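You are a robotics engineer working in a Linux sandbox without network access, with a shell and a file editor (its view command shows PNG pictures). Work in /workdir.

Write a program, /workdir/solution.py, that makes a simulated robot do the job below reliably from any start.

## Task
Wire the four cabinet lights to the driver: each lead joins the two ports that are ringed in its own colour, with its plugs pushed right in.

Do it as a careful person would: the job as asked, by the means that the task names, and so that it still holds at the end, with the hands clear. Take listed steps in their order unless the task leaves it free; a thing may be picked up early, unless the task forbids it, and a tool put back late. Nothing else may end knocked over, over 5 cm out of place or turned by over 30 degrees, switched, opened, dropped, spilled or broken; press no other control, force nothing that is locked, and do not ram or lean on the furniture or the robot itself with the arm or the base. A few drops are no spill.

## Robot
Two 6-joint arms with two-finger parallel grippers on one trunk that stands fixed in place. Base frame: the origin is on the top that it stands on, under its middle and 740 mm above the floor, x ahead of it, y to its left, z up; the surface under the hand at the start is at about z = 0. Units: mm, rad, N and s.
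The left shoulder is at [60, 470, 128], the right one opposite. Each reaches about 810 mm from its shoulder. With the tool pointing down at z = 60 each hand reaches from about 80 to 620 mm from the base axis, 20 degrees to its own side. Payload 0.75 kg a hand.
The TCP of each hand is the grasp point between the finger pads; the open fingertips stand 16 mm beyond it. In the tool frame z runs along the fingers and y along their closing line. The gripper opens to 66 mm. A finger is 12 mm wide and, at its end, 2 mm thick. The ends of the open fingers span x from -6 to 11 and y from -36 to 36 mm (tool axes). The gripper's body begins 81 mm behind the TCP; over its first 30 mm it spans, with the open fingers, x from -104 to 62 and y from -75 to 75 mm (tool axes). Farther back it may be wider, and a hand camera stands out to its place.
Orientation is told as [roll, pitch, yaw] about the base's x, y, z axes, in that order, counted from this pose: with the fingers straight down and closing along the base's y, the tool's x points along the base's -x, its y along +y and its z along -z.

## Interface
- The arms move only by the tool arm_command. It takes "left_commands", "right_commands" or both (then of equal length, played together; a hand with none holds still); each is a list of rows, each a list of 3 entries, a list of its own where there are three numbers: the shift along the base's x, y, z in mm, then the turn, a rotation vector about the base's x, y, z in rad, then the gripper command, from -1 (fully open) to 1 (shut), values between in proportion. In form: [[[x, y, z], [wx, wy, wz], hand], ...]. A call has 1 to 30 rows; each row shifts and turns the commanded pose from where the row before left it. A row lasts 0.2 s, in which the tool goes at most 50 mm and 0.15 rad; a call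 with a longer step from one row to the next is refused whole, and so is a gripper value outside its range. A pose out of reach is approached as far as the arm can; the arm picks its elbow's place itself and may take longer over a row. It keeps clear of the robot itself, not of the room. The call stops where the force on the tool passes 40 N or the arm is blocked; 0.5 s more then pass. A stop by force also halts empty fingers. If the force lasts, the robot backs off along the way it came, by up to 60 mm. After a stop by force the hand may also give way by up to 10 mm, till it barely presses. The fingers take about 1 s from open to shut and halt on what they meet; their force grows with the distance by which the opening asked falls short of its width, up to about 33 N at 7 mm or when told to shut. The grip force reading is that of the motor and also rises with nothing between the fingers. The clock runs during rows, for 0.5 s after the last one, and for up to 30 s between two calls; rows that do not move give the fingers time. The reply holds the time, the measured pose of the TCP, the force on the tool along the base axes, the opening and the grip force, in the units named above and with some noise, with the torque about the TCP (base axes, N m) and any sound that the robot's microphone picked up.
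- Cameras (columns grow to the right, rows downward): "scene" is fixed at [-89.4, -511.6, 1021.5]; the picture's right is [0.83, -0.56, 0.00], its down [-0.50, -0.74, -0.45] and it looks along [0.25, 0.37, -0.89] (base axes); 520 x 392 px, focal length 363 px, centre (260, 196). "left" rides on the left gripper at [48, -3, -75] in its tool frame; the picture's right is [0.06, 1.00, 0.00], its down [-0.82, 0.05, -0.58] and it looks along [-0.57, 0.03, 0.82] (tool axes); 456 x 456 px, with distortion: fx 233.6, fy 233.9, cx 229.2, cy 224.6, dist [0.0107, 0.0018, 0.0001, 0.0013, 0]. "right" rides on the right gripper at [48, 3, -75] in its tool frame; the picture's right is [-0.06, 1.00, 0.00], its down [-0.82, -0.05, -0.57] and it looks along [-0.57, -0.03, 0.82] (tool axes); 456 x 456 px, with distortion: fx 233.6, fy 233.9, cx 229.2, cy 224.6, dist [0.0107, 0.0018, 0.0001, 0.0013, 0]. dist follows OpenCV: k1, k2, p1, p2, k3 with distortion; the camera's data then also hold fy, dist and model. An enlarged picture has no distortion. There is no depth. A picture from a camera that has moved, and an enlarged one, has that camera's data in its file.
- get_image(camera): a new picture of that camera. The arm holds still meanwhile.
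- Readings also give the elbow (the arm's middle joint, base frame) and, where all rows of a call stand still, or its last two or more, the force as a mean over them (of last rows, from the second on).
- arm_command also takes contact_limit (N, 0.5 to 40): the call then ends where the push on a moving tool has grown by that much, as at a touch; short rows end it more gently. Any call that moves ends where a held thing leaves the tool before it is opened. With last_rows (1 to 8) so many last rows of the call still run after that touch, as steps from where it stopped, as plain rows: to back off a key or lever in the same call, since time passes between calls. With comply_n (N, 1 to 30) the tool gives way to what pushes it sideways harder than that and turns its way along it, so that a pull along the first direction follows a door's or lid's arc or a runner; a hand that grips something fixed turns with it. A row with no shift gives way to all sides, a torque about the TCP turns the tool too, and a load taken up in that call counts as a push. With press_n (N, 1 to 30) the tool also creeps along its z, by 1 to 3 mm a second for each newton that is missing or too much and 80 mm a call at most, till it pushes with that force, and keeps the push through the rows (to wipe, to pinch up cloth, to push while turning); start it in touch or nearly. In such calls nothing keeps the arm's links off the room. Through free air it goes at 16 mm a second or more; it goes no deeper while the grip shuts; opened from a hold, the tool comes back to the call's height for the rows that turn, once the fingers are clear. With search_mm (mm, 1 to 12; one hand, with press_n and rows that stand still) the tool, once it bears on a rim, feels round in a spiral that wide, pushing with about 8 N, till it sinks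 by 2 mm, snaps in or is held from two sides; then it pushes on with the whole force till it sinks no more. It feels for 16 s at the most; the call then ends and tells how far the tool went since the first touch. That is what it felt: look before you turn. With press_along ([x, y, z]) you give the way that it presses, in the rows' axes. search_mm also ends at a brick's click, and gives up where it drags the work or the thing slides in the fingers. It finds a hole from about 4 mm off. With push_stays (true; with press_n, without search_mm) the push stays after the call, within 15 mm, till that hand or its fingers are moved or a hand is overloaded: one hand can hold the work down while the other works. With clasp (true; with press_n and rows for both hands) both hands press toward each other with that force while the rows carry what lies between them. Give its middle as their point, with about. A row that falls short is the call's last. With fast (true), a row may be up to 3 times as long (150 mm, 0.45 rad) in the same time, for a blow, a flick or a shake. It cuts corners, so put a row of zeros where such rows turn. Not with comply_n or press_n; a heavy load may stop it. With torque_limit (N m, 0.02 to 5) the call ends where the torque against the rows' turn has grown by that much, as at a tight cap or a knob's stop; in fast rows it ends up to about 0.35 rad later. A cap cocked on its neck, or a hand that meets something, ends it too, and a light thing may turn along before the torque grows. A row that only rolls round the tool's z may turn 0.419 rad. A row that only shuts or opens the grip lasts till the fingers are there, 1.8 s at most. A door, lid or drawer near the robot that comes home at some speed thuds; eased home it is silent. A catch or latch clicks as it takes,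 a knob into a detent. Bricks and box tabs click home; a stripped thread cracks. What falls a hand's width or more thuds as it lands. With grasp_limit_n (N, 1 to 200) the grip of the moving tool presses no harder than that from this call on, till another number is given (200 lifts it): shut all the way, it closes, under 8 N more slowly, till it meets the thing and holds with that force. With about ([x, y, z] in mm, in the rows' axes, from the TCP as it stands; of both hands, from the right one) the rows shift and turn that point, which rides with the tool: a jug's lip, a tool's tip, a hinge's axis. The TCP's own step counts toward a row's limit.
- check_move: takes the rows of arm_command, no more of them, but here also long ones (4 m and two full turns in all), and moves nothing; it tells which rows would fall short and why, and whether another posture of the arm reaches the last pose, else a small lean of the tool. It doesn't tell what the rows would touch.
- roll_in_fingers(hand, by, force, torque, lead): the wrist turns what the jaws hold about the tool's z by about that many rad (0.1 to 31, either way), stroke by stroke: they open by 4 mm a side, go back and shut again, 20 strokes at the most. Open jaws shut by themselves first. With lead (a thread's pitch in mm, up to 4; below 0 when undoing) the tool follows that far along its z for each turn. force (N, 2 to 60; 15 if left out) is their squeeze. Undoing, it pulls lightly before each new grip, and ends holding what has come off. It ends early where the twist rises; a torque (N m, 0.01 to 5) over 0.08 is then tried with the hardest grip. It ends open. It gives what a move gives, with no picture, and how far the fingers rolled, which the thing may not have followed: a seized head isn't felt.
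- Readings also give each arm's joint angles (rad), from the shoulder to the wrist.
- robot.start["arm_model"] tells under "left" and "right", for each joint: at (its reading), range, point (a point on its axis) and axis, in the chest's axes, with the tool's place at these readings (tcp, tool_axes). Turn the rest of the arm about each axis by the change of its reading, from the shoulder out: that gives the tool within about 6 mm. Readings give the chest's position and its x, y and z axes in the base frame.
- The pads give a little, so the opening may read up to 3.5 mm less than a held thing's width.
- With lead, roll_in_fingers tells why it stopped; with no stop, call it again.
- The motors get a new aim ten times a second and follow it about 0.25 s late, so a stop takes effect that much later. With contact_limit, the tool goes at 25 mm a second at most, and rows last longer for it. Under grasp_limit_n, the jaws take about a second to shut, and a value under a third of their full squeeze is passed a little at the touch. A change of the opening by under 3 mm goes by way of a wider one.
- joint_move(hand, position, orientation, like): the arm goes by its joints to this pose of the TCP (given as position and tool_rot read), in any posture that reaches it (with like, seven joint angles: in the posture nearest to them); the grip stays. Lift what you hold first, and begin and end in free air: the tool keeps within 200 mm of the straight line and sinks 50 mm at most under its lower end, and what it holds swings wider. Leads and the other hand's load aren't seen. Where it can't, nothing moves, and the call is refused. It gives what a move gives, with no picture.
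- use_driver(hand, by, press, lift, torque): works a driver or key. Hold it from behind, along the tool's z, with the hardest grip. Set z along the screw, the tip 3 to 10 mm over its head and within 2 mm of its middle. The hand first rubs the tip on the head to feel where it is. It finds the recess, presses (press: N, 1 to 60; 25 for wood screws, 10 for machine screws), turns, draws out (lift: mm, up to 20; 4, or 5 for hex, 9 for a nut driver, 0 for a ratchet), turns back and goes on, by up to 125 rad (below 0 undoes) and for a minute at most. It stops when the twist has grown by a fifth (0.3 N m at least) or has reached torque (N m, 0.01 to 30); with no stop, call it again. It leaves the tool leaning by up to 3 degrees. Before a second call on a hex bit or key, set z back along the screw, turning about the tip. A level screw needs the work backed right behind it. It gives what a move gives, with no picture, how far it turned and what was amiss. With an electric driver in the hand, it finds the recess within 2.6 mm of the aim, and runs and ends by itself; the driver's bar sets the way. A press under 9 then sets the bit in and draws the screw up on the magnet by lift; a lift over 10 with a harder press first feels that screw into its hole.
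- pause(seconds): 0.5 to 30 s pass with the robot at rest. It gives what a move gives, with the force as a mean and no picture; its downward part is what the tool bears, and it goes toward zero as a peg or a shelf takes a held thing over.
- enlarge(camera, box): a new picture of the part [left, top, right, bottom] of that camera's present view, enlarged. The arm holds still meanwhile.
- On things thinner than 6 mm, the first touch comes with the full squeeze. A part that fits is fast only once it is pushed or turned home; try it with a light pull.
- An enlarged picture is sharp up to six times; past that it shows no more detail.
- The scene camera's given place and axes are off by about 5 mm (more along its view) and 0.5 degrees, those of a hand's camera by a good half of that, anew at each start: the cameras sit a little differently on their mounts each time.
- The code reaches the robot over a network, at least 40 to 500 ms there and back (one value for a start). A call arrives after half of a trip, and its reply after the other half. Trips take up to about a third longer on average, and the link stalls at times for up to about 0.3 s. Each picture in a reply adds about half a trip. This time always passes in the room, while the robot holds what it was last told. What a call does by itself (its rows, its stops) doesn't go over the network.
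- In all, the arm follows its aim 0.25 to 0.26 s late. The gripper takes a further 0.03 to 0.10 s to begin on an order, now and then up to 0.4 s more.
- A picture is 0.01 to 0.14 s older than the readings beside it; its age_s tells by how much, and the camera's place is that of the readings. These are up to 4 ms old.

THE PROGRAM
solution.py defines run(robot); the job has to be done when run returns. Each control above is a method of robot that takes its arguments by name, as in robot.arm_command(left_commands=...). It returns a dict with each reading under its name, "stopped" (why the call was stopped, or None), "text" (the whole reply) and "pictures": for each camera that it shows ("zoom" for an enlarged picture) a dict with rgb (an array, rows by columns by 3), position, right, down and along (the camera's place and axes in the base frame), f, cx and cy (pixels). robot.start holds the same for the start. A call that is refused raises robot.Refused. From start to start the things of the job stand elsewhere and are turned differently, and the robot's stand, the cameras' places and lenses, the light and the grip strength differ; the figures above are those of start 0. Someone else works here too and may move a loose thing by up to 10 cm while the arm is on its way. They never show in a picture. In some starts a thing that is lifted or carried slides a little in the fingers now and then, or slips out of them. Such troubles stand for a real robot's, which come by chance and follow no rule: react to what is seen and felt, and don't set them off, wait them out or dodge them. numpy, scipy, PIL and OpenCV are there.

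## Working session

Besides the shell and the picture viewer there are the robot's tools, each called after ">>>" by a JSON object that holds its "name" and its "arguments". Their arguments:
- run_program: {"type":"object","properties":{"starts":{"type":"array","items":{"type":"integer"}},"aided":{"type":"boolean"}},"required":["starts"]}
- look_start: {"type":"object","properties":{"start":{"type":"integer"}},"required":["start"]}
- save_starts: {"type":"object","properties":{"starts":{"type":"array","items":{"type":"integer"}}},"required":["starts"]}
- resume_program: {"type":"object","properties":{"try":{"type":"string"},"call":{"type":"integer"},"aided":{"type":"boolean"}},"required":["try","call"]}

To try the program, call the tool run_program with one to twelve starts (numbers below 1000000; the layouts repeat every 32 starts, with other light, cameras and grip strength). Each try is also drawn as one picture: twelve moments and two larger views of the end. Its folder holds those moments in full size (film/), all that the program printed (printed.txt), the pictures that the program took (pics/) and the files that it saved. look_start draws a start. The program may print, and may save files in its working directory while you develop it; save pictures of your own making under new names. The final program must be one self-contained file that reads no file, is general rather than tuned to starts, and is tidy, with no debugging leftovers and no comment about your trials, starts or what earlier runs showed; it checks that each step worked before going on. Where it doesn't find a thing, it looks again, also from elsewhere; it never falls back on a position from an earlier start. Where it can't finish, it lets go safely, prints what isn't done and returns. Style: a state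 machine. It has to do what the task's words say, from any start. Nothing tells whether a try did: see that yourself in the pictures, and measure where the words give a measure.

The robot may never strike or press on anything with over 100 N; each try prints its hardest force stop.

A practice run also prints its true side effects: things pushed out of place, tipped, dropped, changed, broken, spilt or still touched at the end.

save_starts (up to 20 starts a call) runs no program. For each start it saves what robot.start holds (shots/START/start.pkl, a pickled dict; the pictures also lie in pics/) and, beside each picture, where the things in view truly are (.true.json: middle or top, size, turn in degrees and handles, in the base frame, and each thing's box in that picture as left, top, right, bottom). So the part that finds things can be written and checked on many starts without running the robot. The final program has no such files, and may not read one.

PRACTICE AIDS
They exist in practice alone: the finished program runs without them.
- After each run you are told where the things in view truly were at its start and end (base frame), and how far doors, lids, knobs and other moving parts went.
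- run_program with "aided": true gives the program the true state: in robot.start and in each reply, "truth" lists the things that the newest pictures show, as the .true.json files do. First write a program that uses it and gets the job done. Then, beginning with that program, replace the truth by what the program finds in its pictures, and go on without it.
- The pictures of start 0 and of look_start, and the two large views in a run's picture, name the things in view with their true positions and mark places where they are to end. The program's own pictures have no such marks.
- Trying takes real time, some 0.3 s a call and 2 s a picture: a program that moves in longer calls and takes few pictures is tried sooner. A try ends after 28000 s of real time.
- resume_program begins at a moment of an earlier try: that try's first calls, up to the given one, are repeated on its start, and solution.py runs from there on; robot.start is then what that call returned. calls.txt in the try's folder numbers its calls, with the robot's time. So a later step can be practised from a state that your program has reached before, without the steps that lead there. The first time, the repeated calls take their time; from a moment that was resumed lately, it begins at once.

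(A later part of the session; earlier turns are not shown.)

```bash
cd /workdir; sed -n 1,360p src/p4_job.py
```

```text
# ---------------------------------------------------------------- the job

PLUGGING_FORCE = 22.0
RETREAT = 45.0     # how far the fingers draw back from a plug that they have let go
MOST_STEPS = 320


class Wiring:
    """A state machine: each state is a method that does one step, checks it and gives the next."""

    def __init__(self, robot):
        self.robot = robot
        self.sounds = []
        self.arms = [Arm(robot, side, self.sounds) for side in ("left", "right")]
        self.room = Room()
        self.last_seen, self.worker = {}, {}     # for each lead, where it lay and which arm is to take it
        self.gaps, self.pushes = {}, Counter()   # for each port, the gap at its plug's foot and the pushes to close it
        self.colour = self.index = self.port = self.azimuth = self.hold = self.held = None
        self.plugs, self.tried_holds, self.tried_places, self.tried_azimuths = [], [], [], []
        self.misses = self.sweeps = 0

    def run(self):
        state, steps = self.start, 0
        while state:
            try:
                state = state()
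            except (Trouble, self.robot.Refused) as trouble:
                print("Setback:", trouble)
                self.misses += 1
                state = self.recover
            steps += 1
            if steps > MOST_STEPS and state not in (None, self.release):
                state = self.finish

    # helpers: the leads

    @property
    def colours(self):
        return self.room.panel.colours if self.room.panel else None

    def ports_of(self, colour):
        return [i for i, c in enumerate(self.colours) if c == colour]

    def owner(self, colour):
        """The arm on whose side a lead's ports are."""
        panel = self.room.panel
        return self.arms[int(panel.place(PORTS[self.ports_of(colour)]).mean(0)[1] < panel.origin[1])]

    def other_arm(self):
        return self.arms[1 - self.arms.index(self.arm)]

    def hand_over(self):
        self.worker[self.colour] = self.other_arm()

    def anchor(self):
        """Where the present lead's seated end is, if it has one."""
        seated = [i for i in self.ports_of(self.colour) if i in self.room.seated]
        return self.room.panel.port(seated[0]) if seated else None

    def tether(self):
        """The same, while the hand holds the lead's other end."""
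        return self.anchor() if self.held else None

    def proud(self):
        """The ports whose plugs stand too high."""
        return {i for i in self.room.seated if self.gaps.get(i, 0.0) > min(0.33 + 0.3 * self.pushes[i], 1.0)}

    # helpers: moving

    def go(self, goal, levels=(0, 150, 185, 220), then=()):
        """Move to a pose if there is a way to it, and on from there through the poses of `then`."""
        for path in self.room.routes(self.arm, goal, levels, self.tether()):
            if self.arm.can_follow(path, then):
                self.arm.follow(path)
                return True
        return False

    def park(self):
        arm = self.arm
        if not any(self.go((np.array([x, y * arm.way, 230.0]), FINGERS_DOWN), (0, 150, 230, 300))
                   for x, y in ((330, 400), (400, 330))):
            raise Trouble("the %s arm has no way to its rest" % arm.side)

    def change_to(self, arm):
        self.park()
        self.arm = arm
        arm.set_gap(FULL_GAP, 1)

    def rise(self, by):
        """Lift the hand, also where it has been pressing on something."""
        arm, goal = self.arm, self.arm.pos[2] + by
        for _ in range(4):
            if arm.pos[2] < goal - 5:
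                arm.shift(UP * (goal - arm.pos[2]))

    def touch_force(self):
        return float(np.clip(self.arm.upward_force, 2.0, 8.0)) + 5.0

    def lowest(self, touch):
        """How low the hand may be sent without pressing harder than `touch`."""
        return self.arm.pos[2] + (self.arm.upward_force - touch) / STIFFNESS

    def lower_to_touch(self, most):
        arm, (pos, axes), touch = self.arm, self.arm.pose, self.touch_force()
        for _ in range(int(most / 3)):
            if arm.upward_force < touch:
                arm.nudge((np.r_[pos[:2], arm.pos[2] - 3.0], axes), 3.0)

    # helpers: looking

    def look_at(self, points, distance, attempt=0, slope=0.0):
        """A picture of these points from above, or by `slope` from the side; None if the hand
        has no place to look from. Each attempt takes it from another direction."""
        arm, middle, tether = self.arm, points.mean(0), self.tether()
        now, options = arm.inverse(arm.pose), []
        hand = np.vstack(hand_points(FULL_GAP))
        for azimuth, lean, sight, side in itertools.product(rad(np.arange(0, 360, 20)), rad([0, -18, -36]) + slope,
                                                            rad([4, 28]), rad([-15, 0, 15])):
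            axes = leaning(azimuth, lean)
            ray = axes @ unit([-np.sin(sight), np.sin(side), np.cos(sight)])
            pose = (middle - ray * distance - axes @ arm.mount[0], axes)
            if arm.ease(pose) > 0.15 and pose[0][2] > 150:
                cost = (12 * (1 - arm.would_see(pose, points).mean()) + 3 * abs(angle_between(ray, -UP) - slope)
                        + 0.1 * self.room.in_arches(pose, hand) + 0.3 * norm(arm.inverse(pose) - now)
                        + 0.2 * max(self.room.span(pose, tether) - 190, 0)
                        + 1.5 * np.cos(azimuth - 2.1 * attempt) * (attempt > 0))
                options.append((cost, pose))
        for _, pose in sorted(options, key=first)[:80]:
            if self.room.clearance(arm, pose, hand) > 25 and self.go(pose):
                return arm.look()
        return None

    def spot_plugs(self, view):
        """The present lead's loose plugs in a wide picture, each checked in an enlarged one."""
        ports = self.ports_of(self.colour)
        fixed = [self.room.panel.port(i) + UP * height for i in ports
                 for height in ((0, 15, 30) if i in self.room.seated else (0,))]

        def may_be(plug):
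            sight = plug.middle - view.pos
            return all(angle_between(sight, point - view.pos) * norm(sight) > 15 for point in fixed)

        plugs, zoomed = [], []
        for guess in filter(may_be, plug_candidates(view, self.colour, 9.0, 10)):
            if len(zoomed) < 4 and all(norm(guess.middle - place) > 48 for place in zoomed):
                zoomed.append(guess.middle)
                for plug in loose_plugs(self.arm.zoom(guess.middle, 75), self.colour, (9.0, 40.0), may_be):
                    if (plug.quality > 0.72 and plug.misfit < 0.26
                            and all(norm(plug.middle - other.middle) > 11 for other in plugs)):
                        plugs.append(plug)
            if len(plugs) >= len(set(ports) - self.room.seated):
                break
        return plugs

    def see_again(self, plug, half_widths=(42, 70)):
        for half_width in half_widths:
            view = self.arm.zoom(plug.middle, half_width)
            found = loose_plugs(view, self.colour, (plug.middle[2],),
                                lambda p: norm(p.middle - plug.middle) < 0.8 * half_width, [plug])
            if found:
                plug = min(found, key=lambda p: norm(p.middle - plug.middle) + 20 * angle_between(p.axis, plug.axis))
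                self.last_seen[self.colour] = plug.middle
                return plug
        raise Trouble("the %s plug isn't where it was" % self.colour)

    def examine(self, index, near, radius):
        """Take a close picture of a port, and note whether it has its plug and how that stands."""
        colour = self.colours[index]
        view = self.arm.zoom(near.centre + UP * 12, 28 + radius)
        port = find_port(view, colour, near.centre, near.normal, radius)
        gap = port and foot_gap(view, colour, port)
        if gap is not None:
            self.gaps[index] = gap
        if gap == np.inf:
            self.room.seated.discard(index)
        return port

    def view_from_side(self, ports):
        """Examine these ports from the side, from one direction after another, till each is known."""
        panel = self.room.panel
        for attempt in range(4):
            unknown = [i for i in ports if i not in self.gaps]
            if unknown and self.look_at(panel.place(PORTS[unknown]), 270, attempt, rad(48)):
                offset, radius = np.zeros(3), 30
                for i in unknown:
                    port = self.examine(i, Port(panel.port(i) + offset, UP, 0.0), radius)
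                    if port and port.quality > 0.45:
                        offset, radius = port.centre - panel.port(i), 14

    # helpers: gripping

    def least_lean(self):
        """The hand can't lean far back over a lead that arches up to its seated end."""
        return rad(-60 if self.anchor() is None else -33)

    def holds(self, plug, choice=HOLDS, least_room=0.0):
        """The holds that the hand has room for on this plug, each with its cost."""
        options = []
        for hold in choice:
            room = self.room.grasp_room(self.arm, grasp_pose(plug, hold))
            if room > least_room and (hold.backward or hold.lean > self.least_lean()):
                tried = sum(2.0 for place, other in self.tried_holds
                            if norm(place - plug.middle) < 30 and other[:2] == hold[:2]
                            and abs(other.lean - hold.lean) < rad(10))
                options.append((hold_cost(plug, hold) + 0.15 * max(8 - room, 0) + tried, hold))
        return options

    def grasp_at(self, plug):
        """The tool pose that takes the plug as it lies now; the hand's lean is suited to that."""
        options = self.holds(plug, [hold for hold in HOLDS if hold[:2] == self.hold[:2]], -12.0)
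        if not options:
            raise Trouble("the %s plug has slid to where the hand has no room" % self.colour)
        self.hold = min(options, key=lambda option: option[0] + abs(option[1].lean - self.hold.lean) / rad(9)
                        + 0.8 * (option[1] != self.hold))[1]
        return grasp_pose(plug, self.hold)

    def check_grip(self):
        if not self.arm.holds_plug:
            raise Trouble("the %s plug isn't between the fingers" % self.colour)

    def measure_grip(self):
        """See how the plug lies in the fingers, and tell whether it can be plugged in like that."""
        arm = self.arm
        self.check_grip()
        self.held = arm.held_plug(arm.zoom(arm.in_base(self.held).at(-12), 32), self.colour, self.held)
        return self.grip_will_do()

    def grip_will_do(self):
        ahead = (self.held.face - FINGER_CORNER) @ self.held.axis
        return self.held.quality > 0.5 and 1.5 < ahead < 14 and LEAST_SLANT < self.held.slant < MOST_SLANT

    def places_to_lay(self):
        """Places on the bench for the held plug, each with the arm that could take it well there, the
        best first. A lead with a seated end stays put only if it is stretched out away from that end."""
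        now, anchor, options = self.arm.in_base(self.held), self.anchor(), []
        if anchor is None:
            places = [([x, y * self.arm.way], way) for x in range(140, 561, 60) for y in range(40, 521, 60)
                      for way in rad(np.arange(0, 360, 30))]
        else:
            places = [((anchor + reach * heading(way))[:2], way + off) for way in rad(np.arange(0, 360, 10))
                      for reach, off in ((229, 0.0), (206, 0.0), (215, 0.4), (215, -0.4))]
        hold = Hold(False, 0.0, max(-BEST_SLANT, self.least_lean() + rad(4)))
        for (xy, way), taker in itertools.product(places, {self.arm, self.owner(self.colour)}):
            plug = Plug(np.r_[xy, BODY_RADIUS], heading(way))
            if self.room.from_panel(np.array([plug.tip, plug.tail])).min() < 25:
                continue
            room = min(self.room.grasp_room(taker, grasp_pose(Plug(plug.face, heading(way + off)), hold))
                       for off in rad([-18, 0, 18]))
            cost = (0.04 * norm((plug.middle - now.middle)[:2]) + 3 * angle_between(plug.axis, now.axis)
                    - min(room, 25, 3 * room) + 40 * (taker is not self.owner(self.colour))
                    + sum(max(15 - 0.15 * norm(plug.face - tried), 0) for tried in self.tried_places))
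            if anchor is not None:
                cost += 20 * abs(wrap(way - bearing(plug.face - anchor)))
            options.append((cost, plug, taker))
        return [option[1:] for option in sorted(options, key=first)]

    def put_down(self):
        """Lay the held plug on the bench, loosen the fingers and tell how it lies."""
        arm = self.arm
        for (place, taker), lean in itertools.product(self.places_to_lay(), (self.least_lean() + rad(5), rad(-15))):
            pos, axes = laying_pose(self.held, place, lean)
            if self.room.grasp_room(arm, (pos, axes)) > 0 and self.go((pos + UP * 45, axes), (0, 100, 140, 180, 220)):
                break
        else:
            raise Trouble("there is no room to lay the %s plug down" % self.colour)
        self.tried_places.append(place.face)
        arm.nudge((pos + UP * 20, axes))
        self.lower_to_touch(39)
        plug, self.held = arm.in_base(self.held), None
        self.last_seen[self.colour], self.worker[self.colour] = plug.middle, taker
        arm.set_gap(LOOSE_GAP)
        return plug

    # helpers: plugging in

    def azimuths(self, held):
        """The sides from which the hand can work at the present port, the best first: with room
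        for it, outside the leads' arches, and unlike those that have failed."""
        arm, room, options = self.arm, self.room, []
        fingers, body = hand_points(2 * BODY_RADIUS)
        hand = np.vstack([fingers, body])
        others = sorted(room.seated - {self.index})
        anchors = [room.panel.port(i) for i in others if self.colours[i] == self.colour]
        wanted = (bearing(self.port.centre - anchors[0]) if anchors
                  else arm.way * rad(90 if PORTS[self.index, 1] < 0 else 60))
        for azimuth in arm.way * rad(np.arange(-20, 220, 10)):
            pos, axes = home = plugging_pose(held, self.port, azimuth, -PIN_LENGTH)
            over, back = self.over_port(held, azimuth), drawn_back(home, RETREAT)
            ease = min(arm.ease(pose) for pose in (home, over, back))
            free = min(room.clearance(arm, pose, body) for pose in (home, back))
            if ease < 0.1 or free < 5:
                continue
            aside = room.from_panel(pos + hand @ axes.T, room.plug_boxes(others)).min() if others else 35
            cost = (15 * abs(wrap(azimuth - wanted)) - 1.5 * min(aside, 22) - min(free, 20) - 50 * min(ease, 0.3)
                    + 0.15 * room.in_arches(home, body)
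                    + sum(20 * max(1 - abs(wrap(azimuth - tried)) / rad(25), 0) for tried in self.tried_azimuths))
            options.append((cost, azimuth))
        return [azimuth for _, azimuth in sorted(options)]

    def over_port(self, held, azimuth):
        """Where a carried plug arrives: over its port, with the camera raised for a good view of it."""
        return plugging_pose(held, self.port, azimuth, 38, max(rad(50) - held.slant, 0.0))

    def note_port(self, port):
        self.room.panel.origin += port.centre - self.room.panel.port(self.index)
        self.port = port

    def sight_port(self, radius, half_width):
        """Measure the port, and in a close picture the held plug too. A ring that isn't
        where it was expected only counts if its empty socket shows."""
        arm = self.arm
        self.check_grip()
        view = arm.zoom((arm.in_base(self.held).tail + 1.2 * self.port.centre - UP * 8) / 2.2, half_width)
        if half_width < 60:
            held = arm.held_plug(view, self.colour, self.held, steady=True)
            self.held = held if held.quality > 0.6 else self.held
        port = find_port(view, self.colour, self.port.centre, self.port.normal, radius)
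        if port and (norm(port.centre - self.port.centre) < 12 or socket_share(view, port) > 0.2):
            self.note_port(port)
            return True
        return False

    def tip_offset(self):
        """The pin's tip from the port's middle: towards the hand's side, across that, and up."""
        offset = self.arm.in_base(self.held).tip - self.port.centre
        return offset @ shortest_turn(UP, self.port.normal) @ rot_z(self.azimuth)

    def aim(self, along, height, step):
        pos, axes = plugging_pose(self.held, self.port, self.azimuth, height)
        self.arm.nudge((pos + along * heading(self.azimuth), axes), step)

    def steer(self, along, height, within):
        for _ in range(4):
            self.aim(along, height, 8.0)
            miss = self.tip_offset() - [along, 0, height]
            if (norm(miss[:2]) < within and abs(miss[2]) < 2.0) or self.arm.upward_force > 18:
                break

    def snapped(self):
        return self.sounds[-1:] == ["snap"]

    def push_home(self):
        """Push till the plug snaps, and a little more; then stop pressing. A load makes the soft
        wrist creep aside, which would jam the pin, so each short step also steers the hand back."""
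        arm, (pos, axes), down = self.arm, self.arm.pose, -self.port.normal
        windup, steps_left = arm.windup, 16
        try:
            while steps_left and arm.upward_force < PLUGGING_FORCE and (arm.pos - pos) @ down < PIN_LENGTH + 3:
                on_axis = pos + (arm.pos - pos) @ down * down
                arm.nudge((on_axis + 0.5 * (on_axis - arm.pos) + 3 * down, axes), 5.0)
                steps_left = min(steps_left - 1, 2) if self.snapped() else steps_left - 1
            arm.relax(windup)
        except Trouble as trouble:
            print("While pushing:", trouble)

    # states
```

```bash
cd /workdir; sed -n 361,700p src/p4_job.py
```

```text
    def start(self):
        for self.arm in self.arms[::-1]:
            self.arm.set_gap(FULL_GAP, 1)
            self.park()
        return self.survey

    def survey(self):
        """Find the panel and its ports' colours, and see that the seated plugs are still there."""
        if not self.held:
            self.arm.set_gap(FULL_GAP, 1)
        ports = (self.room.panel or Panel(np.array([320.0, 0.0, 0.0]), rot_z(-np.pi / 2), None)).place(PORTS)
        for attempt, (x, y) in enumerate(((0, 0), (0, 0), (0, -90), (0, 90), (60, 0), (-60, 0))):
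            view = self.look_at(ports + [x, y, 0], 310, attempt and attempt + self.misses)
            panel = view and find_panel(view, self.colours)
            if panel:
                self.room.panel = panel
                for i in sorted(self.room.seated):
                    if may_be_empty(view, self.colours[i], panel.port(i)):
                        self.examine(i, Port(panel.port(i), panel.axes[:, 2], 0.0), 6)
                return self.carry if self.held else self.choose
        if not self.held:
            self.change_to(self.other_arm())
        raise Trouble("the panel's ports can't be made out")

    def choose(self):
        """Work from the panel's middle outward, and give every lead its first plug before any its
        second: a finished lead's loop tends to fall over the middle, and would hide the ports there."""
        jobs = []
        for colour in HUES:
            owner = self.owner(colour)
            depth = {i: -PORTS[i, 0] * np.sign(self.room.panel.axes[1, 0]) * owner.way
                     for i in self.ports_of(colour) if i not in self.room.seated}
            if depth:
                jobs.append((-len(depth), self.worker.setdefault(colour, owner) is not self.arm,
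                             -max(depth.values()), max(depth, key=depth.get)))
        if not jobs:
            return self.revisit if self.proud() else self.inspect
        index = min(jobs)[-1]
        if self.index in self.room.seated or self.index is None:
            self.index, self.colour, self.misses, self.sweeps = index, self.colours[index], 0, 0
            self.tried_holds, self.tried_places, self.tried_azimuths = [], [], []
        if self.worker[self.colour] is self.arm:
            return self.find
        self.change_to(self.worker[self.colour])
        return self.survey

    def find(self):
        """Look for a loose plug of the lead that this hand can take: where it should be, then all about."""
        arm, anchor = self.arm, self.anchor()
        likely = self.last_seen.get(self.colour, np.array([400.0, 410.0 * arm.way, 0.0]))
        if anchor is None:
            radius = 160
            places = [likely, likely] + [np.array([x, y * arm.way, 0.0]) for y in (280, 460, 80) for x in (290, 460)]
        else:
            radius = 110
            places = [anchor + reach * heading(bearing(likely - anchor) - arm.way * rad(aside))
                      for reach in (160, 110) for aside in (15, 75, -50, 135, 200)]
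        for attempt, place in enumerate(places, self.misses):
            view = self.look_at(place * [1, 1, 0] + np.vstack([circle(50, 4), circle(radius, 8)]), 310, attempt)
            if view:
                arm.learn_mount(view)
                self.plugs = self.spot_plugs(view)
                if any(self.holds(plug) for plug in self.plugs):
                    return self.approach
                if self.plugs and anchor is not None:
                    self.last_seen[self.colour] = self.plugs[0].middle
                    break
        else:
            self.gaps.pop(self.index, None)
            self.view_from_side([self.index])
            if self.gaps.get(self.index, np.inf) < np.inf:
                self.room.seated.add(self.index)
                return self.survey
        self.hand_over()
        raise Trouble("the %s hand finds no %s plug that it can take" % (arm.side, self.colour))

    def approach(self):
        """Bring the open fingers over the plug that is easiest to take."""
        options = [(cost - plug.quality, plug, hold) for plug in self.plugs for cost, hold in self.holds(plug)]
        for _, plug, self.hold in sorted(options, key=first)[:25]:
            pos, axes = grasp_pose(plug, self.hold)
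            if self.go((pos + UP * 75, axes), then=[(pos, axes)]):
                self.plugs = [self.see_again(plug, (70, 120))]
                pos, axes = self.grasp_at(self.plugs[0])
                self.arm.set_gap(PICK_GAP, 1)
                self.arm.nudge((pos + UP * 24, axes))
                return self.grasp
        self.hand_over()
        raise Trouble("no grip on the %s plug is within reach" % self.colour)

    def grasp(self):
        """Go down round the plug, shut the fingers and lift it."""
        arm, plug, touch = self.arm, self.plugs[0], self.touch_force()
        for attempt in range(6):
            self.plugs = [plug] = [self.see_again(plug)]
            goal, axes = self.grasp_at(plug)
            pos = np.r_[goal[:2], max(goal[2], self.lowest(touch)) if attempt else goal[2] + 3.5]
            off = pos - arm.pos
            if attempt and norm(off[:2]) < 1.6 and abs(off[2]) < 1.3 and norm(rotvec_of(axes @ arm.axes.T)) < 0.1:
                break
            arm.nudge((pos, axes), 6.0)
        self.tried_holds.append((plug.middle, self.hold))
        if arm.pos[2] - goal[2] > 6.0:
            return self.sweep_out
        taken = arm.in_tool(plug)
        self.held = Plug(taken.face * [1, 0, 1], taken.axis * [1, 0, 1])
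        arm.set_gap(0.0, 6)
        self.check_grip()
        self.rise(55)
        self.check_grip()
        return self.carry if not self.hold.backward and self.measure_grip() else self.lay_down

    def sweep_out(self):
        """A finger has come down on something beside the plug: slide it off that, and with
        it sweep the plug into the open."""
        arm, plug = self.arm, self.plugs[0]
        self.sweeps += 1
        if self.sweeps % 4 == 0:
            raise Trouble("the fingers can't get down round the %s plug" % self.colour)
        (start, axes), goal = arm.pose, grasp_pose(plug, self.hold)[0]
        across = unit(axes[:, 1] * [1, 1, 0])
        left, right = self.room.from_panel(plug.middle + np.outer([25, -25], across))
        way = across * np.sign(left - right + 1e-3) * (-1 if self.sweeps % 4 == 3 else 1)
        for step in range(1, 8):
            arm.nudge((np.r_[(start + 4 * step * way)[:2], max(goal[2] + 1.5, self.lowest(5.0))], axes), 4.0)
        arm.shift(-6 * way)
        self.rise(20)
        self.plugs = [Plug(plug.face + 18 * way, plug.axis)]
        return self.grasp

    def lay_down(self):
        """Put the plug down in the open to take it anew. The fingers stay low on both
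        sides of it while the hand turns, for its cable would spring it away."""
        arm, backward = self.arm, self.held.axis[0] < 0
        plug = self.put_down()
        if backward or self.worker[self.colour] is not arm:
            arm.set_gap(PICK_GAP, 1)
            self.rise(70)
            return self.survey
        self.plugs, self.hold = [plug], Hold(False, 0.0, -BEST_SLANT)
        pos, axes = self.grasp_at(plug)
        arm.nudge((pos + UP * 2, axes))
        return self.grasp

    def carry(self):
        """Bring the plug over its port, with the hand on the side that has most room. A lead's first
        plug comes in low from the panel's end, so that the other one trails on the free bench.
        The second comes in from the hand's side, which brushes cables away behind the port."""
        arm, panel = self.arm, self.room.panel
        self.port = Port(panel.port(self.index), UP, 0.0)
        levels = (100, 130, 160, 190, 220)
        outward = panel.axes[:, 0] * np.sign(PORTS[self.index, 0])
        back = -panel.axes[:, 1] * (0.2 if PORTS[self.index, 1] > 0 else 0.8)
        trailing = self.anchor() is None and norm(self.port.centre - arm.pos) > 200
        for self.azimuth in self.azimuths(self.held):
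            pos, axes = over = self.over_port(self.held, self.azimuth)
            home = plugging_pose(self.held, self.port, self.azimuth, -PIN_LENGTH)
            then = [home, drawn_back(home, RETREAT)]
            way_in = 170 * unit((outward + back) * [1, 1, 0]) + UP * 20 if trailing else 50 * heading(self.azimuth)
            beside = (pos + way_in, axes)
            arrived = (self.room.clearance(arm, beside, hand_points(0)[1]) > 20
                       and self.go(beside, levels[:3] if trailing else levels, [over] + then)
                       and self.go(over, levels[:2]))
            if arrived or self.go(over, levels, then):
                self.tried_azimuths.append(self.azimuth)
                return self.align if self.measure_grip() else self.lay_down
        return self.lay_down

    def align(self):
        """Steer the pin over the hole by what the camera sees. A push makes the tip
        creep away from the hand, so it is set a little to the hand's side."""
        self.sounds.clear()
        for aside in (18, -36, None):
            if self.sight_port(45, 90):
                break
            if aside is None:
                raise Trouble("the %s port can't be made out" % self.colour)
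            self.arm.shift(aside * heading(self.azimuth + np.pi / 2) + UP * 4)
        for _ in range(3):
            self.steer(0.5, 20, 2.0)
            if not (self.sight_port(12, 46) or self.sight_port(30, 85)):
                raise Trouble("the %s port can't be made out" % self.colour)
            if norm(self.tip_offset() - [0.5, 0, 20]) < 10:
                break
        for _ in range(3):
            if not self.grip_will_do():
                self.rise(50)
                return self.lay_down
            self.steer(0.5, 3.5, 0.8)
            self.sight_port(6, 36)
            if norm(self.tip_offset()[:2] - [0.5, 0]) < 1.3:
                break
        if self.tip_offset()[2] > 7 or norm(self.tip_offset()[:2]) > 5:
            raise Trouble("something keeps the hand from the %s port" % self.colour)
        return self.insert

    def insert(self):
        """Set the pin down and draw it lightly along till it drops into the hole.
        Failing that, lift it and set it down again farther to either side."""
        for stroke in ((0.5, -0.3, -1.0, -1.0, -1.5, -2.5), (2.2, 1.2), (-3.0, -4.0), (3.8, 3.0), (-5.0,)):
            if stroke[0] != 0.5:
                self.steer(stroke[0], 3.0, 0.8)
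            for along in stroke:
                self.aim(along, -4.0 if self.arm.upward_force < 13 else self.tip_offset()[2], 3.0)
                self.sight_port(6, 36)
                if self.snapped() or self.tip_offset()[2] < -2.7:
                    return self.push
        raise Trouble("the %s plug didn't find its hole" % self.colour)

    def push(self):
        """A pin that has jammed often slides on once the push has been taken off and put on anew."""
        for _ in range(2):
            self.push_home()
            if self.snapped():
                return self.release
        raise Trouble("the %s plug didn't snap in" % self.colour)

    def release(self):
        """Let go, draw the fingers back from the plug and its cable, and see that it stands right in."""
        arm = self.arm
        self.held = None
        self.room.seated.add(self.index)
        self.gaps.pop(self.index, None)
        arm.set_gap(PICK_GAP - 3)
        arm.shift(UP * 6)
        arm.nudge(drawn_back(arm.pose, RETREAT))
        self.port = self.examine(self.index, self.port, 10) or self.port
        if self.index in self.proud() and not self.pushes[self.index]:
            return self.regrip
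        arm.shift(UP * 70 - 20 * arm.axes[:, 2] * (self.room.room_aside(arm, arm.pose, hand_points(0)[1]) > 40), 25.0)
        return self.survey

    def inspect(self):
        """Look at every plug once more: a tug on its cable may have raised it since it snapped in."""
        self.gaps = {}
        for arm in (self.arm, self.other_arm()):
            if len(self.gaps) < len(PORTS):
                if arm is not self.arm:
                    self.change_to(arm)
                for side in (-1, 1):
                    self.view_from_side([i for i in sorted(self.room.seated) if PORTS[i, 0] * side > 0])
        return self.survey if len(self.room.seated - self.proud()) < len(PORTS) else self.finish

    def revisit(self):
        """Bring the open fingers to a plug that stands too high in its port."""
        self.index = min(self.proud())
        self.colour = self.colours[self.index]
        if self.arm is not self.owner(self.colour):
            self.change_to(self.owner(self.colour))
            return self.survey
        self.port = Port(self.room.panel.port(self.index), UP, 0.0)
        for self.azimuth in self.azimuths(USUAL_GRIP):
            home = plugging_pose(USUAL_GRIP, self.port, self.azimuth, -PIN_LENGTH)
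            self.arm.set_gap(PICK_GAP, 1)
            if self.go(drawn_back((home[0] + UP * 30, home[1]), RETREAT), (160, 190, 220), [home]):
                self.tried_azimuths.append(self.azimuth)
                return self.regrip
        raise Trouble("the %s port is out of reach" % self.colour)

    def regrip(self):
        """Take hold of a plug that stands too high in its port, and push it again. If pushing
        hasn't helped twice, a cable may be caught under it: pull it out and plug it in anew."""
        arm = self.arm
        for back, radius in ((RETREAT, 30), (22, 12), (0, 6), (0, 6)):
            port = self.examine(self.index, self.port, radius)
            if back == RETREAT and not port:
                raise Trouble("the %s port can't be made out" % self.colour)
            if self.index not in self.room.seated:
                return self.recover
            self.port = port or self.port
            arm.nudge(drawn_back(plugging_pose(USUAL_GRIP, self.port, self.azimuth, 4 - PIN_LENGTH), back))
        self.held = USUAL_GRIP
        arm.set_gap(0.0, 6)
        self.check_grip()
        self.sounds.clear()
        self.pushes[self.index] += 1
        if self.pushes[self.index] % 3 == 0:
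            self.room.seated.discard(self.index)
            return self.recover
        self.push_home()
        return self.release

    def recover(self):
        """Get clear after a setback, and take up the work from what is there now."""
        arm = self.arm
        if self.held and arm.holds_plug and self.index not in self.room.seated:
            arm.mend_posture()
            self.rise(max(105 - arm.pos[2], 0))
            if self.misses % 3 == 0 or self.held.axis[0] < 0 or not self.measure_grip():
                return self.lay_down
            return self.carry if self.port and self.port.quality else self.survey
        if self.held:
            self.last_seen[self.colour], self.held = arm.pos * [1, 1, 0], None
        if arm.gap < PICK_GAP - 7:
            arm.set_gap(PICK_GAP - 3)
        arm.mend_posture()
        self.rise(max(130 - arm.pos[2], 0))
        if self.colour and self.misses % 7 == 6:
            self.hand_over()
        return self.survey

    def finish(self):
        """Let go of whatever is held, take the hands away and tell what isn't done."""
        steps = [self.put_down] if self.held and self.arm.holds_plug and self.index not in self.room.seated else []
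        steps += [lambda: self.arm.set_gap(PICK_GAP), lambda: self.rise(max(130 - self.arm.pos[2], 0))]
        for self.arm in sorted(self.arms, key=lambda arm: arm is not self.arm):
            for step in steps + [self.park]:
                try:
                    step()
                except (Trouble, self.robot.Refused) as trouble:
                    print("While clearing the hands:", trouble)
            steps, self.held = [], None
        missing = ["%s at the %s" % (self.colours[i] if self.colours else "a plug", "driver" if PORTS[i, 1] < 0 else "light")
                   for i in range(len(PORTS)) if i not in self.room.seated - self.proud()]
        print("Not plugged in: " + ", ".join(missing) if missing else "All four lights are wired.")


def run(robot):
    Wiring(robot).run()
```

```bash
cd /workdir; cat src/p3_room.py; cat src/p1b_panel.py
```

```text
# ---------------------------------------------------------------- room and routes

WALL_X, ARM_BASE_RADIUS, POLE_RADIUS, FOREARM_RADIUS = 695.0, 97.0, 40.0, 28.0
# What stands on the panel, as boxes in its frame: middle (along, across), half sizes, height.
PANEL_BOXES = np.array([[0, 0, 200, 100, 10], [0, -59.5, 118, 27.5, 42]]
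                       + [[u, 23, 16, 16, 33.5] for u in PORTS[4:, 0]]
                       + [[u, 67, 26, 26, 24] for u in PORTS[4:, 0]], float)
STANDING_HEIGHT = 50.0     # a seated plug with the stiff end of its cable
ARCH_HEIGHT, ARCH_LEAN = 195.0, 70.0     # how high a wired lead stands, and how far it may lean out
LEAD_SPAN = 255.0          # how far apart the tails of a lead's plugs may be taken


def hand_points(gap):
    """Points on the hand's outline in the tool frame: the fingers, and the rest."""
    fingers = [[x, sign * (gap / 2 + y), 15 - 96 * t]
               for t in (0, 0.12, 0.25, 0.4, 0.55, 0.75, 1) for sign in (-1, 1)
               for x in (-4 - 12 * t, 8.5 + 8 * t) for y in (0, 2 + 32 * t)]
    rail = itertools.product((-24, 24), np.linspace(-75, 75, 7), (-81, -111))
    camera = itertools.product((38, 62), (-15, 0, 15), (-68, -95))
    bracket = [[x, y, z] for x, z in ((-102, -96), (-100, -125), (-75, -90), (-50, -95)) for y in (-21, 0, 21)]
    wrist = [point + [0, 0, z] for z in (-140, -190) for point in circle(45, 8)]
    return np.array(fingers), np.array(list(rail) + list(camera) + bracket + wrist, float)


class Room:
    """What the hands have to keep clear of."""

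    def __init__(self):
        self.panel = None
        self.seated = set()

    @staticmethod
    def plug_boxes(ports):
        return np.array([[u, v, 7, 7, z + STANDING_HEIGHT] for u, v, z in PORTS[ports]]).reshape(-1, 5)

    def from_panel(self, points, boxes=None):
        """Each point's distance from the panel and all that stands on it."""
        if self.panel is None:
            return points[:, 2] - 90.0
        boxes = np.vstack([PANEL_BOXES, self.plug_boxes(sorted(self.seated))]) if boxes is None else boxes
        local = (points - self.panel.origin) @ rot_z(bearing(self.panel.axes[:, 0]))
        beyond = np.concatenate([np.abs(local[:, None, :2] - boxes[:, :2]) - boxes[:, 2:4],
                                 (local[:, None, 2] - boxes[:, 4])[..., None]], -1)
        return (np.linalg.norm(np.maximum(beyond, 0), axis=-1) + np.minimum(beyond.max(-1), 0)).min(1)

    def room_below(self, pose, points):
        """How far these points of the hand keep from the bench and the panel with the tool at `pose`."""
        points = pose[0] + points @ pose[1].T
        return min(self.from_panel(points).min(), points[:, 2].min())

    def room_aside(self, arm, pose, points):
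        """How far they and the forearm keep from the wall, the arm's own base and the robot's pole."""
        points = (pose[0] + points @ pose[1].T)[:, :2]
        elbow, axes = arm.forearm(arm.inverse(pose))
        forearm = (elbow + np.linspace(0, FOREARM, 10)[:, None] * axes[:, 2])[:, :2]
        return min(WALL_X - points[:, 0].max(),
                   np.linalg.norm(points - arm.shoulder[:2], axis=1).min() - ARM_BASE_RADIUS,
                   np.linalg.norm(points, axis=1).min() - POLE_RADIUS,
                   np.linalg.norm(forearm, axis=1).min() - POLE_RADIUS - FOREARM_RADIUS)

    def clearance(self, arm, pose, points):
        return min(self.room_below(pose, points), self.room_aside(arm, pose, points))

    def grasp_room(self, arm, pose):
        """By how much a grasp has more room than it needs: from things, from the joints'
        limits and from the straight wrist, where small moves take wide swings."""
        body = hand_points(PICK_GAP)[1]
        return min(self.clearance(arm, pose, body) - 12, self.from_panel(pose[0] + body @ pose[1].T).min() - 19,
                   200 * arm.ease(pose) - 25, 100 * (arm.inverse(pose)[4] - 0.4))

    def in_arches(self, pose, points):
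        """How deep these points of the hand reach into the space where the plugged-in leads arch."""
        depth, places = 0.0, pose[0] + points @ pose[1].T
        for colour in HUES if self.panel else ():
            ends = [PORTS[i] for i in self.seated if self.panel.colours[i] == colour]
            if len(ends) == 1:
                ends.append(ends[0] + [np.sign(ends[0][0]) * 110, 0, 0])
            if ends:
                start, end = self.panel.place(ends)[:, :2]
                span, offset = end - start, places[:, :2] - start
                aside = np.linalg.norm(offset - np.clip(offset @ span / (span @ span), 0, 1)[:, None] * span, axis=1)
                depth = max(depth, np.minimum(ARCH_LEAN - aside, ARCH_HEIGHT - places[:, 2]).max())
        return depth

    def routes(self, arm, goal, levels, anchor=None):
        """The ways up to one of the `levels`, across, and down to `goal`, the best first.
        With `anchor`, the hand holds a lead whose other end is seated there."""
        if arm.ease(goal) < 0.05:
            return []
        points, options = np.vstack(hand_points(FULL_GAP * (1 - arm.grip) / 2)), []
        tether = np.inf if anchor is None else max(LEAD_SPAN, self.span(arm.pose, anchor) + 10)
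        for detour, level in itertools.product((0, 1), levels):
            if detour and options:
                break
            lift, drop = [arm.eased((np.r_[pos[:2], max(pos[2], level)], axes)) for pos, axes in (arm.pose, goal)]
            below = min(self.room_below(pose, points) for pose in (lift, drop))
            aside = min(self.room_aside(arm, pose, points) for pose in (lift, drop))
            stations = [lift] + [arm.eased((pos + [70, 50 * arm.way, 0], axes)) for pos, axes in (lift, drop)
                                 if detour and self.room_aside(arm, (pos, axes), points) < 70] + [drop]
            across = [pose for a, b in zip(stations, stations[1:]) for pose in arm.sweep(a, b)]
            if all(self.room_below(pose, points) > np.clip(below - 3, 10, 25)
                   and self.room_aside(arm, pose, points) > min(aside - 3, 25)
                   and self.span(pose, anchor) < tether for pose in [lift] + across):
                path = arm.straight(arm.pose, lift, 25) + across + arm.straight(drop, goal, 18)
                options.append((max(self.in_arches(pose, points) for pose in across) + 0.02 * level, path))
        return [path for _, path in sorted(options, key=first)]

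    @staticmethod
    def span(pose, anchor):
        return 0.0 if anchor is None else norm(pose[0] - anchor - UP * STANDING_HEIGHT)


# ---------------------------------------------------------------- grips

PICK_GAP, LOOSE_GAP = 27.0, 17.0
# A plug is held at a slant to the tool's x, so that the hand stands beside it at the port.
LEAST_SLANT, BEST_SLANT, MOST_SLANT = rad([22.5, 40, 70])
USUAL_GRIP = Plug([11.5, 0.0, 19.5], rot_y(-BEST_SLANT)[:, 0])

# A way to take a loose plug: whether the pin points away from the camera's side,
# the hand's roll about the plug, and its lean.
Hold = namedtuple("Hold", "backward roll lean")
HOLDS = [Hold(*hold) for hold in itertools.product(
    (False, True), rad([0, -15, 15]), rad([-40, -35, -31, -27, -23, -18, -12, -6, 0, 8, 16]))]


def hold_cost(plug, hold):
    """How poor a hold is. With the dearer ones the plug has to be laid down and taken anew."""
    slant = plug.dip - hold.lean
    if hold.backward:
        cost = 12 + abs(plug.dip + hold.lean) / rad(10)
    elif LEAST_SLANT + rad(1) < slant < MOST_SLANT - rad(12):
        cost = abs(slant - BEST_SLANT) / rad(4)
    else:
        cost = 7 + abs(slant - BEST_SLANT) / rad(10)
    return cost + 4.5 * (hold.roll != 0)


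def grasp_pose(plug, hold):
    """The tool pose that takes a loose plug just behind its face."""
    axes = turn(plug.axis * hold.roll) @ leaning(bearing(plug.axis) + np.pi * hold.backward, hold.lean)
    down = np.cross(axes[:, 1], plug.axis if hold.backward else -plug.axis)
    corner, heel = axes @ FINGER_CORNER, axes @ FINGER_HEEL
    front = max(corner @ plug.axis, heel @ plug.axis)
    pos = plug.at(-5.5 - front) + down * (8.5 - max(corner @ down, heel @ down))
    lowest = pos[2] + min(corner[2], heel[2]) - abs(axes[2, 1]) * PICK_GAP / 2
    return pos - down * max(plug.bottom - 1.0 - lowest, 0) / max(-down[2], 0.5), axes


def laying_pose(held, plug, least_lean):
    """The tool pose that lays the held plug where `plug` lies, as flat as the hand's lean allows."""
    backward = held.axis[0] < 0
    lean = np.clip(wrap(np.pi * backward - held.slant), least_lean, rad(16))
    axes = leaning(bearing(plug.axis) + np.pi * backward, lean)
    laid = held.moved(axes, np.zeros(3))
    return (plug.face - laid.face) * [1, 1, 0] - UP * laid.bottom, axes


def plugging_pose(held, port, azimuth, height, tilt=0.0):
    """The tool pose that puts the held plug's tip `height` over a port, along its axis
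    or, by `tilt`, with the camera raised."""
    axes = leaning(azimuth, np.pi / 2 - held.slant)
    axes = shortest_turn(axes @ held.axis, -port.normal) @ axes @ rot_y(tilt)
    return port.centre + port.normal * height - axes @ held.tip, axes


def drawn_back(pose, by):
    return pose[0] - by * pose[1][:, 2], pose[1]

# ---------------------------------------------------------------- ports and panel

RING_OUTER, RING_INNER = 13.0, 6.1
# The ports on the panel (along it, across it, height): the driver's row, then the lights' row.
PORTS = np.array([[u, -50.0, 42.0] for u in (-75, -25, 25, 75)]
                 + [[u, 23.0, 33.5] for u in (-150, -50, 50, 150)])


def circle(radius, count, phase=0.0):
    a = (np.arange(count) + phase) * 2 * np.pi / count
    return radius * np.stack([np.cos(a), np.sin(a), np.zeros(count)], 1)


def ring_scores(view, colour, centres, axes=np.eye(3), size=1.0):
    """How well a ring of this colour on a white ground fits at each of the centres."""
    def read(image, radius, count):
        return sample(image, view.project(centres[:, None] + circle(radius * size, count) @ axes.T))

    tint = view.tint(colour)
    band = np.minimum(np.minimum(read(tint, 8.0, 16), read(tint, 10.7, 16)), 0.45).mean(1)
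    outside = read(view.whiteness(), 14.3, 16).mean(1)
    inside = np.minimum(read(tint, 4.0, 6), 0.45).mean(1)
    return band / 0.45 * (0.3 + 0.7 * outside) * (1 - 0.5 * inside / 0.45)


def fit_rings(view, origin, axes, rings, prior, reaches):
    """Fit the pose of a set of rings, each given as (colour, centre in the set's own frame).
    Gives the pose and, for each ring, the share of its edge that was found in place."""
    spokes = circle(1.0, 36)
    tangents = np.cross(UP, spokes)
    shares = np.zeros(len(rings))
    for reach in reaches:
        model, found, normals, good, owner, scales = [], [], [], [], [], []
        for k, (colour, centre) in enumerate(rings):
            scale = view.pixels_per_mm(origin + axes @ centre)
            for radius, way, every in ((RING_OUTER, 1, 1), (RING_INNER, -1, 2)):
                local = centre + radius * spokes[::every]
                pixels, normal = image_normals(view, origin + local @ axes.T,
                                               way * spokes[::every] @ axes.T, tangents[::every] @ axes.T)
                edge, clear, beyond = find_edges(view, colour, pixels, normal, max(reach * scale, 1.5), 0.12)
                white = (np.ptp(beyond, axis=1) < 0.3 * beyond.max(1)) & (beyond.max(1) > 90)
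                for store, value in ((model, local), (found, edge), (normals, normal), (good, clear & white)):
                    store.append(value)
                owner.append(np.full(len(local), k))
                scales.append(np.full(len(local), scale))
        model, found, normals, good, owner, scales = map(np.concatenate, (model, found, normals, good, owner, scales))
        if good.sum() < 12:
            return origin, axes, np.zeros(len(rings))
        pivot = model[good].mean(0)
        tolerance = np.maximum(0.5, 0.25 * reach * scales) if reach > 0.7 else 0.5

        def varied(x, origin=origin, axes=axes, pivot=pivot):
            turned = turn(0.02 * x[3:]) @ axes
            return origin + axes @ pivot + x[:3] - turned @ pivot, turned

        def misses(x):
            o, a = varied(x)
            return ((view.project(o + model @ a.T) - found) * normals).sum(1)

        def cost(x):
            miss = (misses(x) / tolerance)[good]
            return np.r_[np.sign(miss) * np.sqrt(np.log1p(miss ** 2)), prior(*varied(x)), 0.01 * x]

        x = least_squares(cost, np.zeros(6), method="lm", max_nfev=120).x
        close = good & (np.abs(misses(x)) < np.maximum(1.0, 0.2 * scales))
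        shares = np.array([close[owner == k].mean() for k in range(len(rings))])
        origin, axes = varied(x)
    return origin, axes, shares


class Port:
    def __init__(self, centre, normal, quality):
        self.centre, self.normal, self.quality = centre, normal, quality


def find_port(view, colour, near, normal, radius):
    """The ring of this colour within `radius` mm of `near`, or None."""
    axes = shortest_turn(UP, normal)
    sight = unit(near - view.pos)
    frame = np.linalg.svd(sight[None])[2]
    across = np.arange(-radius, radius + 0.1, 1.2)
    deep = np.arange(-radius, radius + 0.1, 6.0) if radius > 6 else np.array([-3.0, 0.0, 3.0])
    offsets = np.stack(np.meshgrid(deep, across, across), -1).reshape(-1, 3)
    centres = near + offsets[np.linalg.norm(offsets, axis=1) < radius + 2] @ frame
    scores = ring_scores(view, colour, centres, axes)
    if scores.max() < (0.25 if radius > 12 else 0.12):
        return None

    def prior(_, fitted):
        return np.r_[np.cross(fitted[:, 2], normal) / 0.05, fitted[:, 0] @ axes[:, 1] / 0.001]

    centre, fitted, shares = fit_rings(view, centres[np.argmax(scores)], axes, [(colour, np.zeros(3))],
                                       prior, (2.0, 1.2, 0.7, 0.4))
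    return Port(centre, fitted[:, 2], shares[0]) if shares[0] > 0.3 else None


class Panel:
    """The panel's pose and the colour of each of its ports."""

    def __init__(self, origin, axes, colours):
        self.origin, self.axes, self.colours = origin, axes, colours

    def place(self, local):
        return self.origin + np.asarray(local) @ self.axes.T

    def local(self, points):
        return (np.asarray(points) - self.origin) @ self.axes

    def port(self, index):
        return self.place(PORTS[index])


def rings_in(view):
    """The rings that a picture from above shows, as (colour, place, score)."""
    rings = []
    for colour in HUES:
        rows, columns = np.nonzero(view.tint(colour) > 0.3)
        if not len(rows):
            continue
        spots = view.on_level(np.c_[columns, rows], 38.0)
        spots = spots[np.linalg.norm(spots - view.pos, axis=1) < 600]
        spots = np.unique(np.round(spots / [4, 4, 1]), axis=0) * [4, 4, 1]
        spots = (spots[:, None] + circle(9.0, 8)).reshape(-1, 3)
        spots = np.unique(np.round(spots / [1.5, 1.5, 1]), axis=0) * [1.5, 1.5, 1]
        if not len(spots):
            continue
        scores = np.max([ring_scores(view, colour, spots, size=s) for s in (0.92, 1.0, 1.08)], 0)
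        for _ in range(3):
            i = int(np.argmax(scores))
            if scores[i] < 0.3:
                break
            rings.append((colour, spots[i], scores[i]))
            scores[np.linalg.norm(spots - spots[i], axis=1) < 25] = 0
    return rings


def find_panel(view, colours):
    """The panel in a picture from above, or None. `colours` holds the ports' colours if they are
    known; if not, the picture has to show three rings in each row, which settles the fourth."""
    rings = rings_in(view)
    best, best_score = None, 0.0
    places = np.array([r[1] for r in rings])
    flat = np.array([r[1][0] + 1j * r[1][1] for r in rings])
    slots = PORTS[:, 0] + 1j * PORTS[:, 1]
    for (a, b), (i, j) in itertools.product(itertools.combinations(range(len(rings)), 2),
                                            itertools.permutations(range(len(PORTS)), 2)):
        gain = (flat[b] - flat[a]) / (slots[j] - slots[i])
        if not 0.85 < abs(gain) < 1.18:
            continue
        away = np.abs((flat[a] + (slots - slots[i]) * gain)[:, None] - flat)
        pairs = [(s, r) for s, r in enumerate(away.argmin(1))
                 if away[s, r] < 14 and (not colours or colours[s] == rings[r][0])]
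        score = sum(1 - away[s, r] / 40 for s, r in pairs)
        if score > best_score and len(pairs) >= 4 and pairs[0][0] < 4 <= pairs[-1][0]:
            best, best_score = (pairs, np.angle(gain)), score
    if best is None:
        return None
    pairs, yaw = best
    seen, matched = np.array(pairs).T
    axes = rot_z(yaw)
    origin = places[matched].mean(0) - axes @ PORTS[seen].mean(0)
    pixels = view.project(places[matched])

    def prior(o, a):
        return np.r_[np.cross(a[:, 2], UP) / 0.05, o[2] / 15.0]

    def cost(x):
        o, a = origin + x[:3], turn(x[3:]) @ axes
        return np.r_[(view.project(o + PORTS[seen] @ a.T) - pixels).ravel() / 1.5, prior(o, a)]

    x = least_squares(cost, np.zeros(6), loss="soft_l1").x
    origin, axes, shares = fit_rings(view, origin + x[:3], turn(x[3:]) @ axes,
                                     [(rings[r][0], PORTS[s]) for s, r in pairs], prior, (2.5, 1.5, 0.7))
    if (shares > 0.3).sum() < 4:
        return None
    if not colours:
        shown, colours = {s: rings[r][0] for (s, r), share in zip(pairs, shares) if share > 0.3}, []
        for row in (range(4), range(4, 8)):
            unseen = sorted(set(HUES) - {shown.get(s) for s in row})
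            if len(unseen) > 1 or len(unseen) != sum(s not in shown for s in row):
                return None
            colours += [shown.get(s) or unseen[0] for s in row]
    return Panel(origin, axes, colours)


def may_be_empty(view, colour, centre):
    """Whether a wide picture shows a port's ring with little of its colour in the middle."""
    middle = sample(view.tint(colour), view.project(centre + np.vstack([circle(1.5, 4), circle(4.0, 12)])))
    return ring_scores(view, colour, centre[None])[0] > 0.45 and (middle > 0.25).mean() < 0.4


def socket_share(view, port):
    """How much of the bare metal rim of a port's socket a close picture shows."""
    rim = port.centre + circle(5.0, 24) @ shortest_turn(UP, port.normal).T
    return (sample(view.whiteness(), view.project(rim)) > 0.4).mean()


def foot_gap(view, colour, port):
    """How wide a strip of metal shows between a port's ring and its plug, in mm: none if the plug
    is right in. Infinite if the port is empty, and None if the picture can't tell."""
    axes = shortest_turn(UP, port.normal)
    eye = (view.pos - port.centre) @ axes
    elevation = np.pi / 2 - angle_between(eye, UP)
    foot = port.centre + BODY_RADIUS * np.array([heading(bearing(eye) + a) for a in rad(range(-40, 41, 10))]) @ axes.T

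    def read(image, heights):
        return sample(image, view.project(foot[:, None] + np.outer(heights, port.normal)))

    body = np.median(read(view.tint(colour), [9, 14, 19]), 0).min()
    if body < 0.25:
        return np.inf if elevation > rad(20) and socket_share(view, port) > 0.6 else None
    heights = np.arange(-2.5, 7.0, 0.1)
    tint = read(view.tint(colour), heights)[read(view.other_tint(colour), heights).max(1) < 0.2]
    if len(tint) < 5 or not rad(10) < elevation < rad(55):
        return None
    bridged = cv2.morphologyEx(tint, cv2.MORPH_CLOSE, np.ones((1, 25), np.uint8))
    bare = (tint < 0.3 * body) & (heights > -0.5) & (heights < 3)
    lack = np.maximum(1 - tint / np.maximum(bridged, 0.05), bare)[:, (heights > -1.5) & (heights < 4)]
    return 0.1 * float(np.median((lack * (lack > 0.12)).sum(1)))
```

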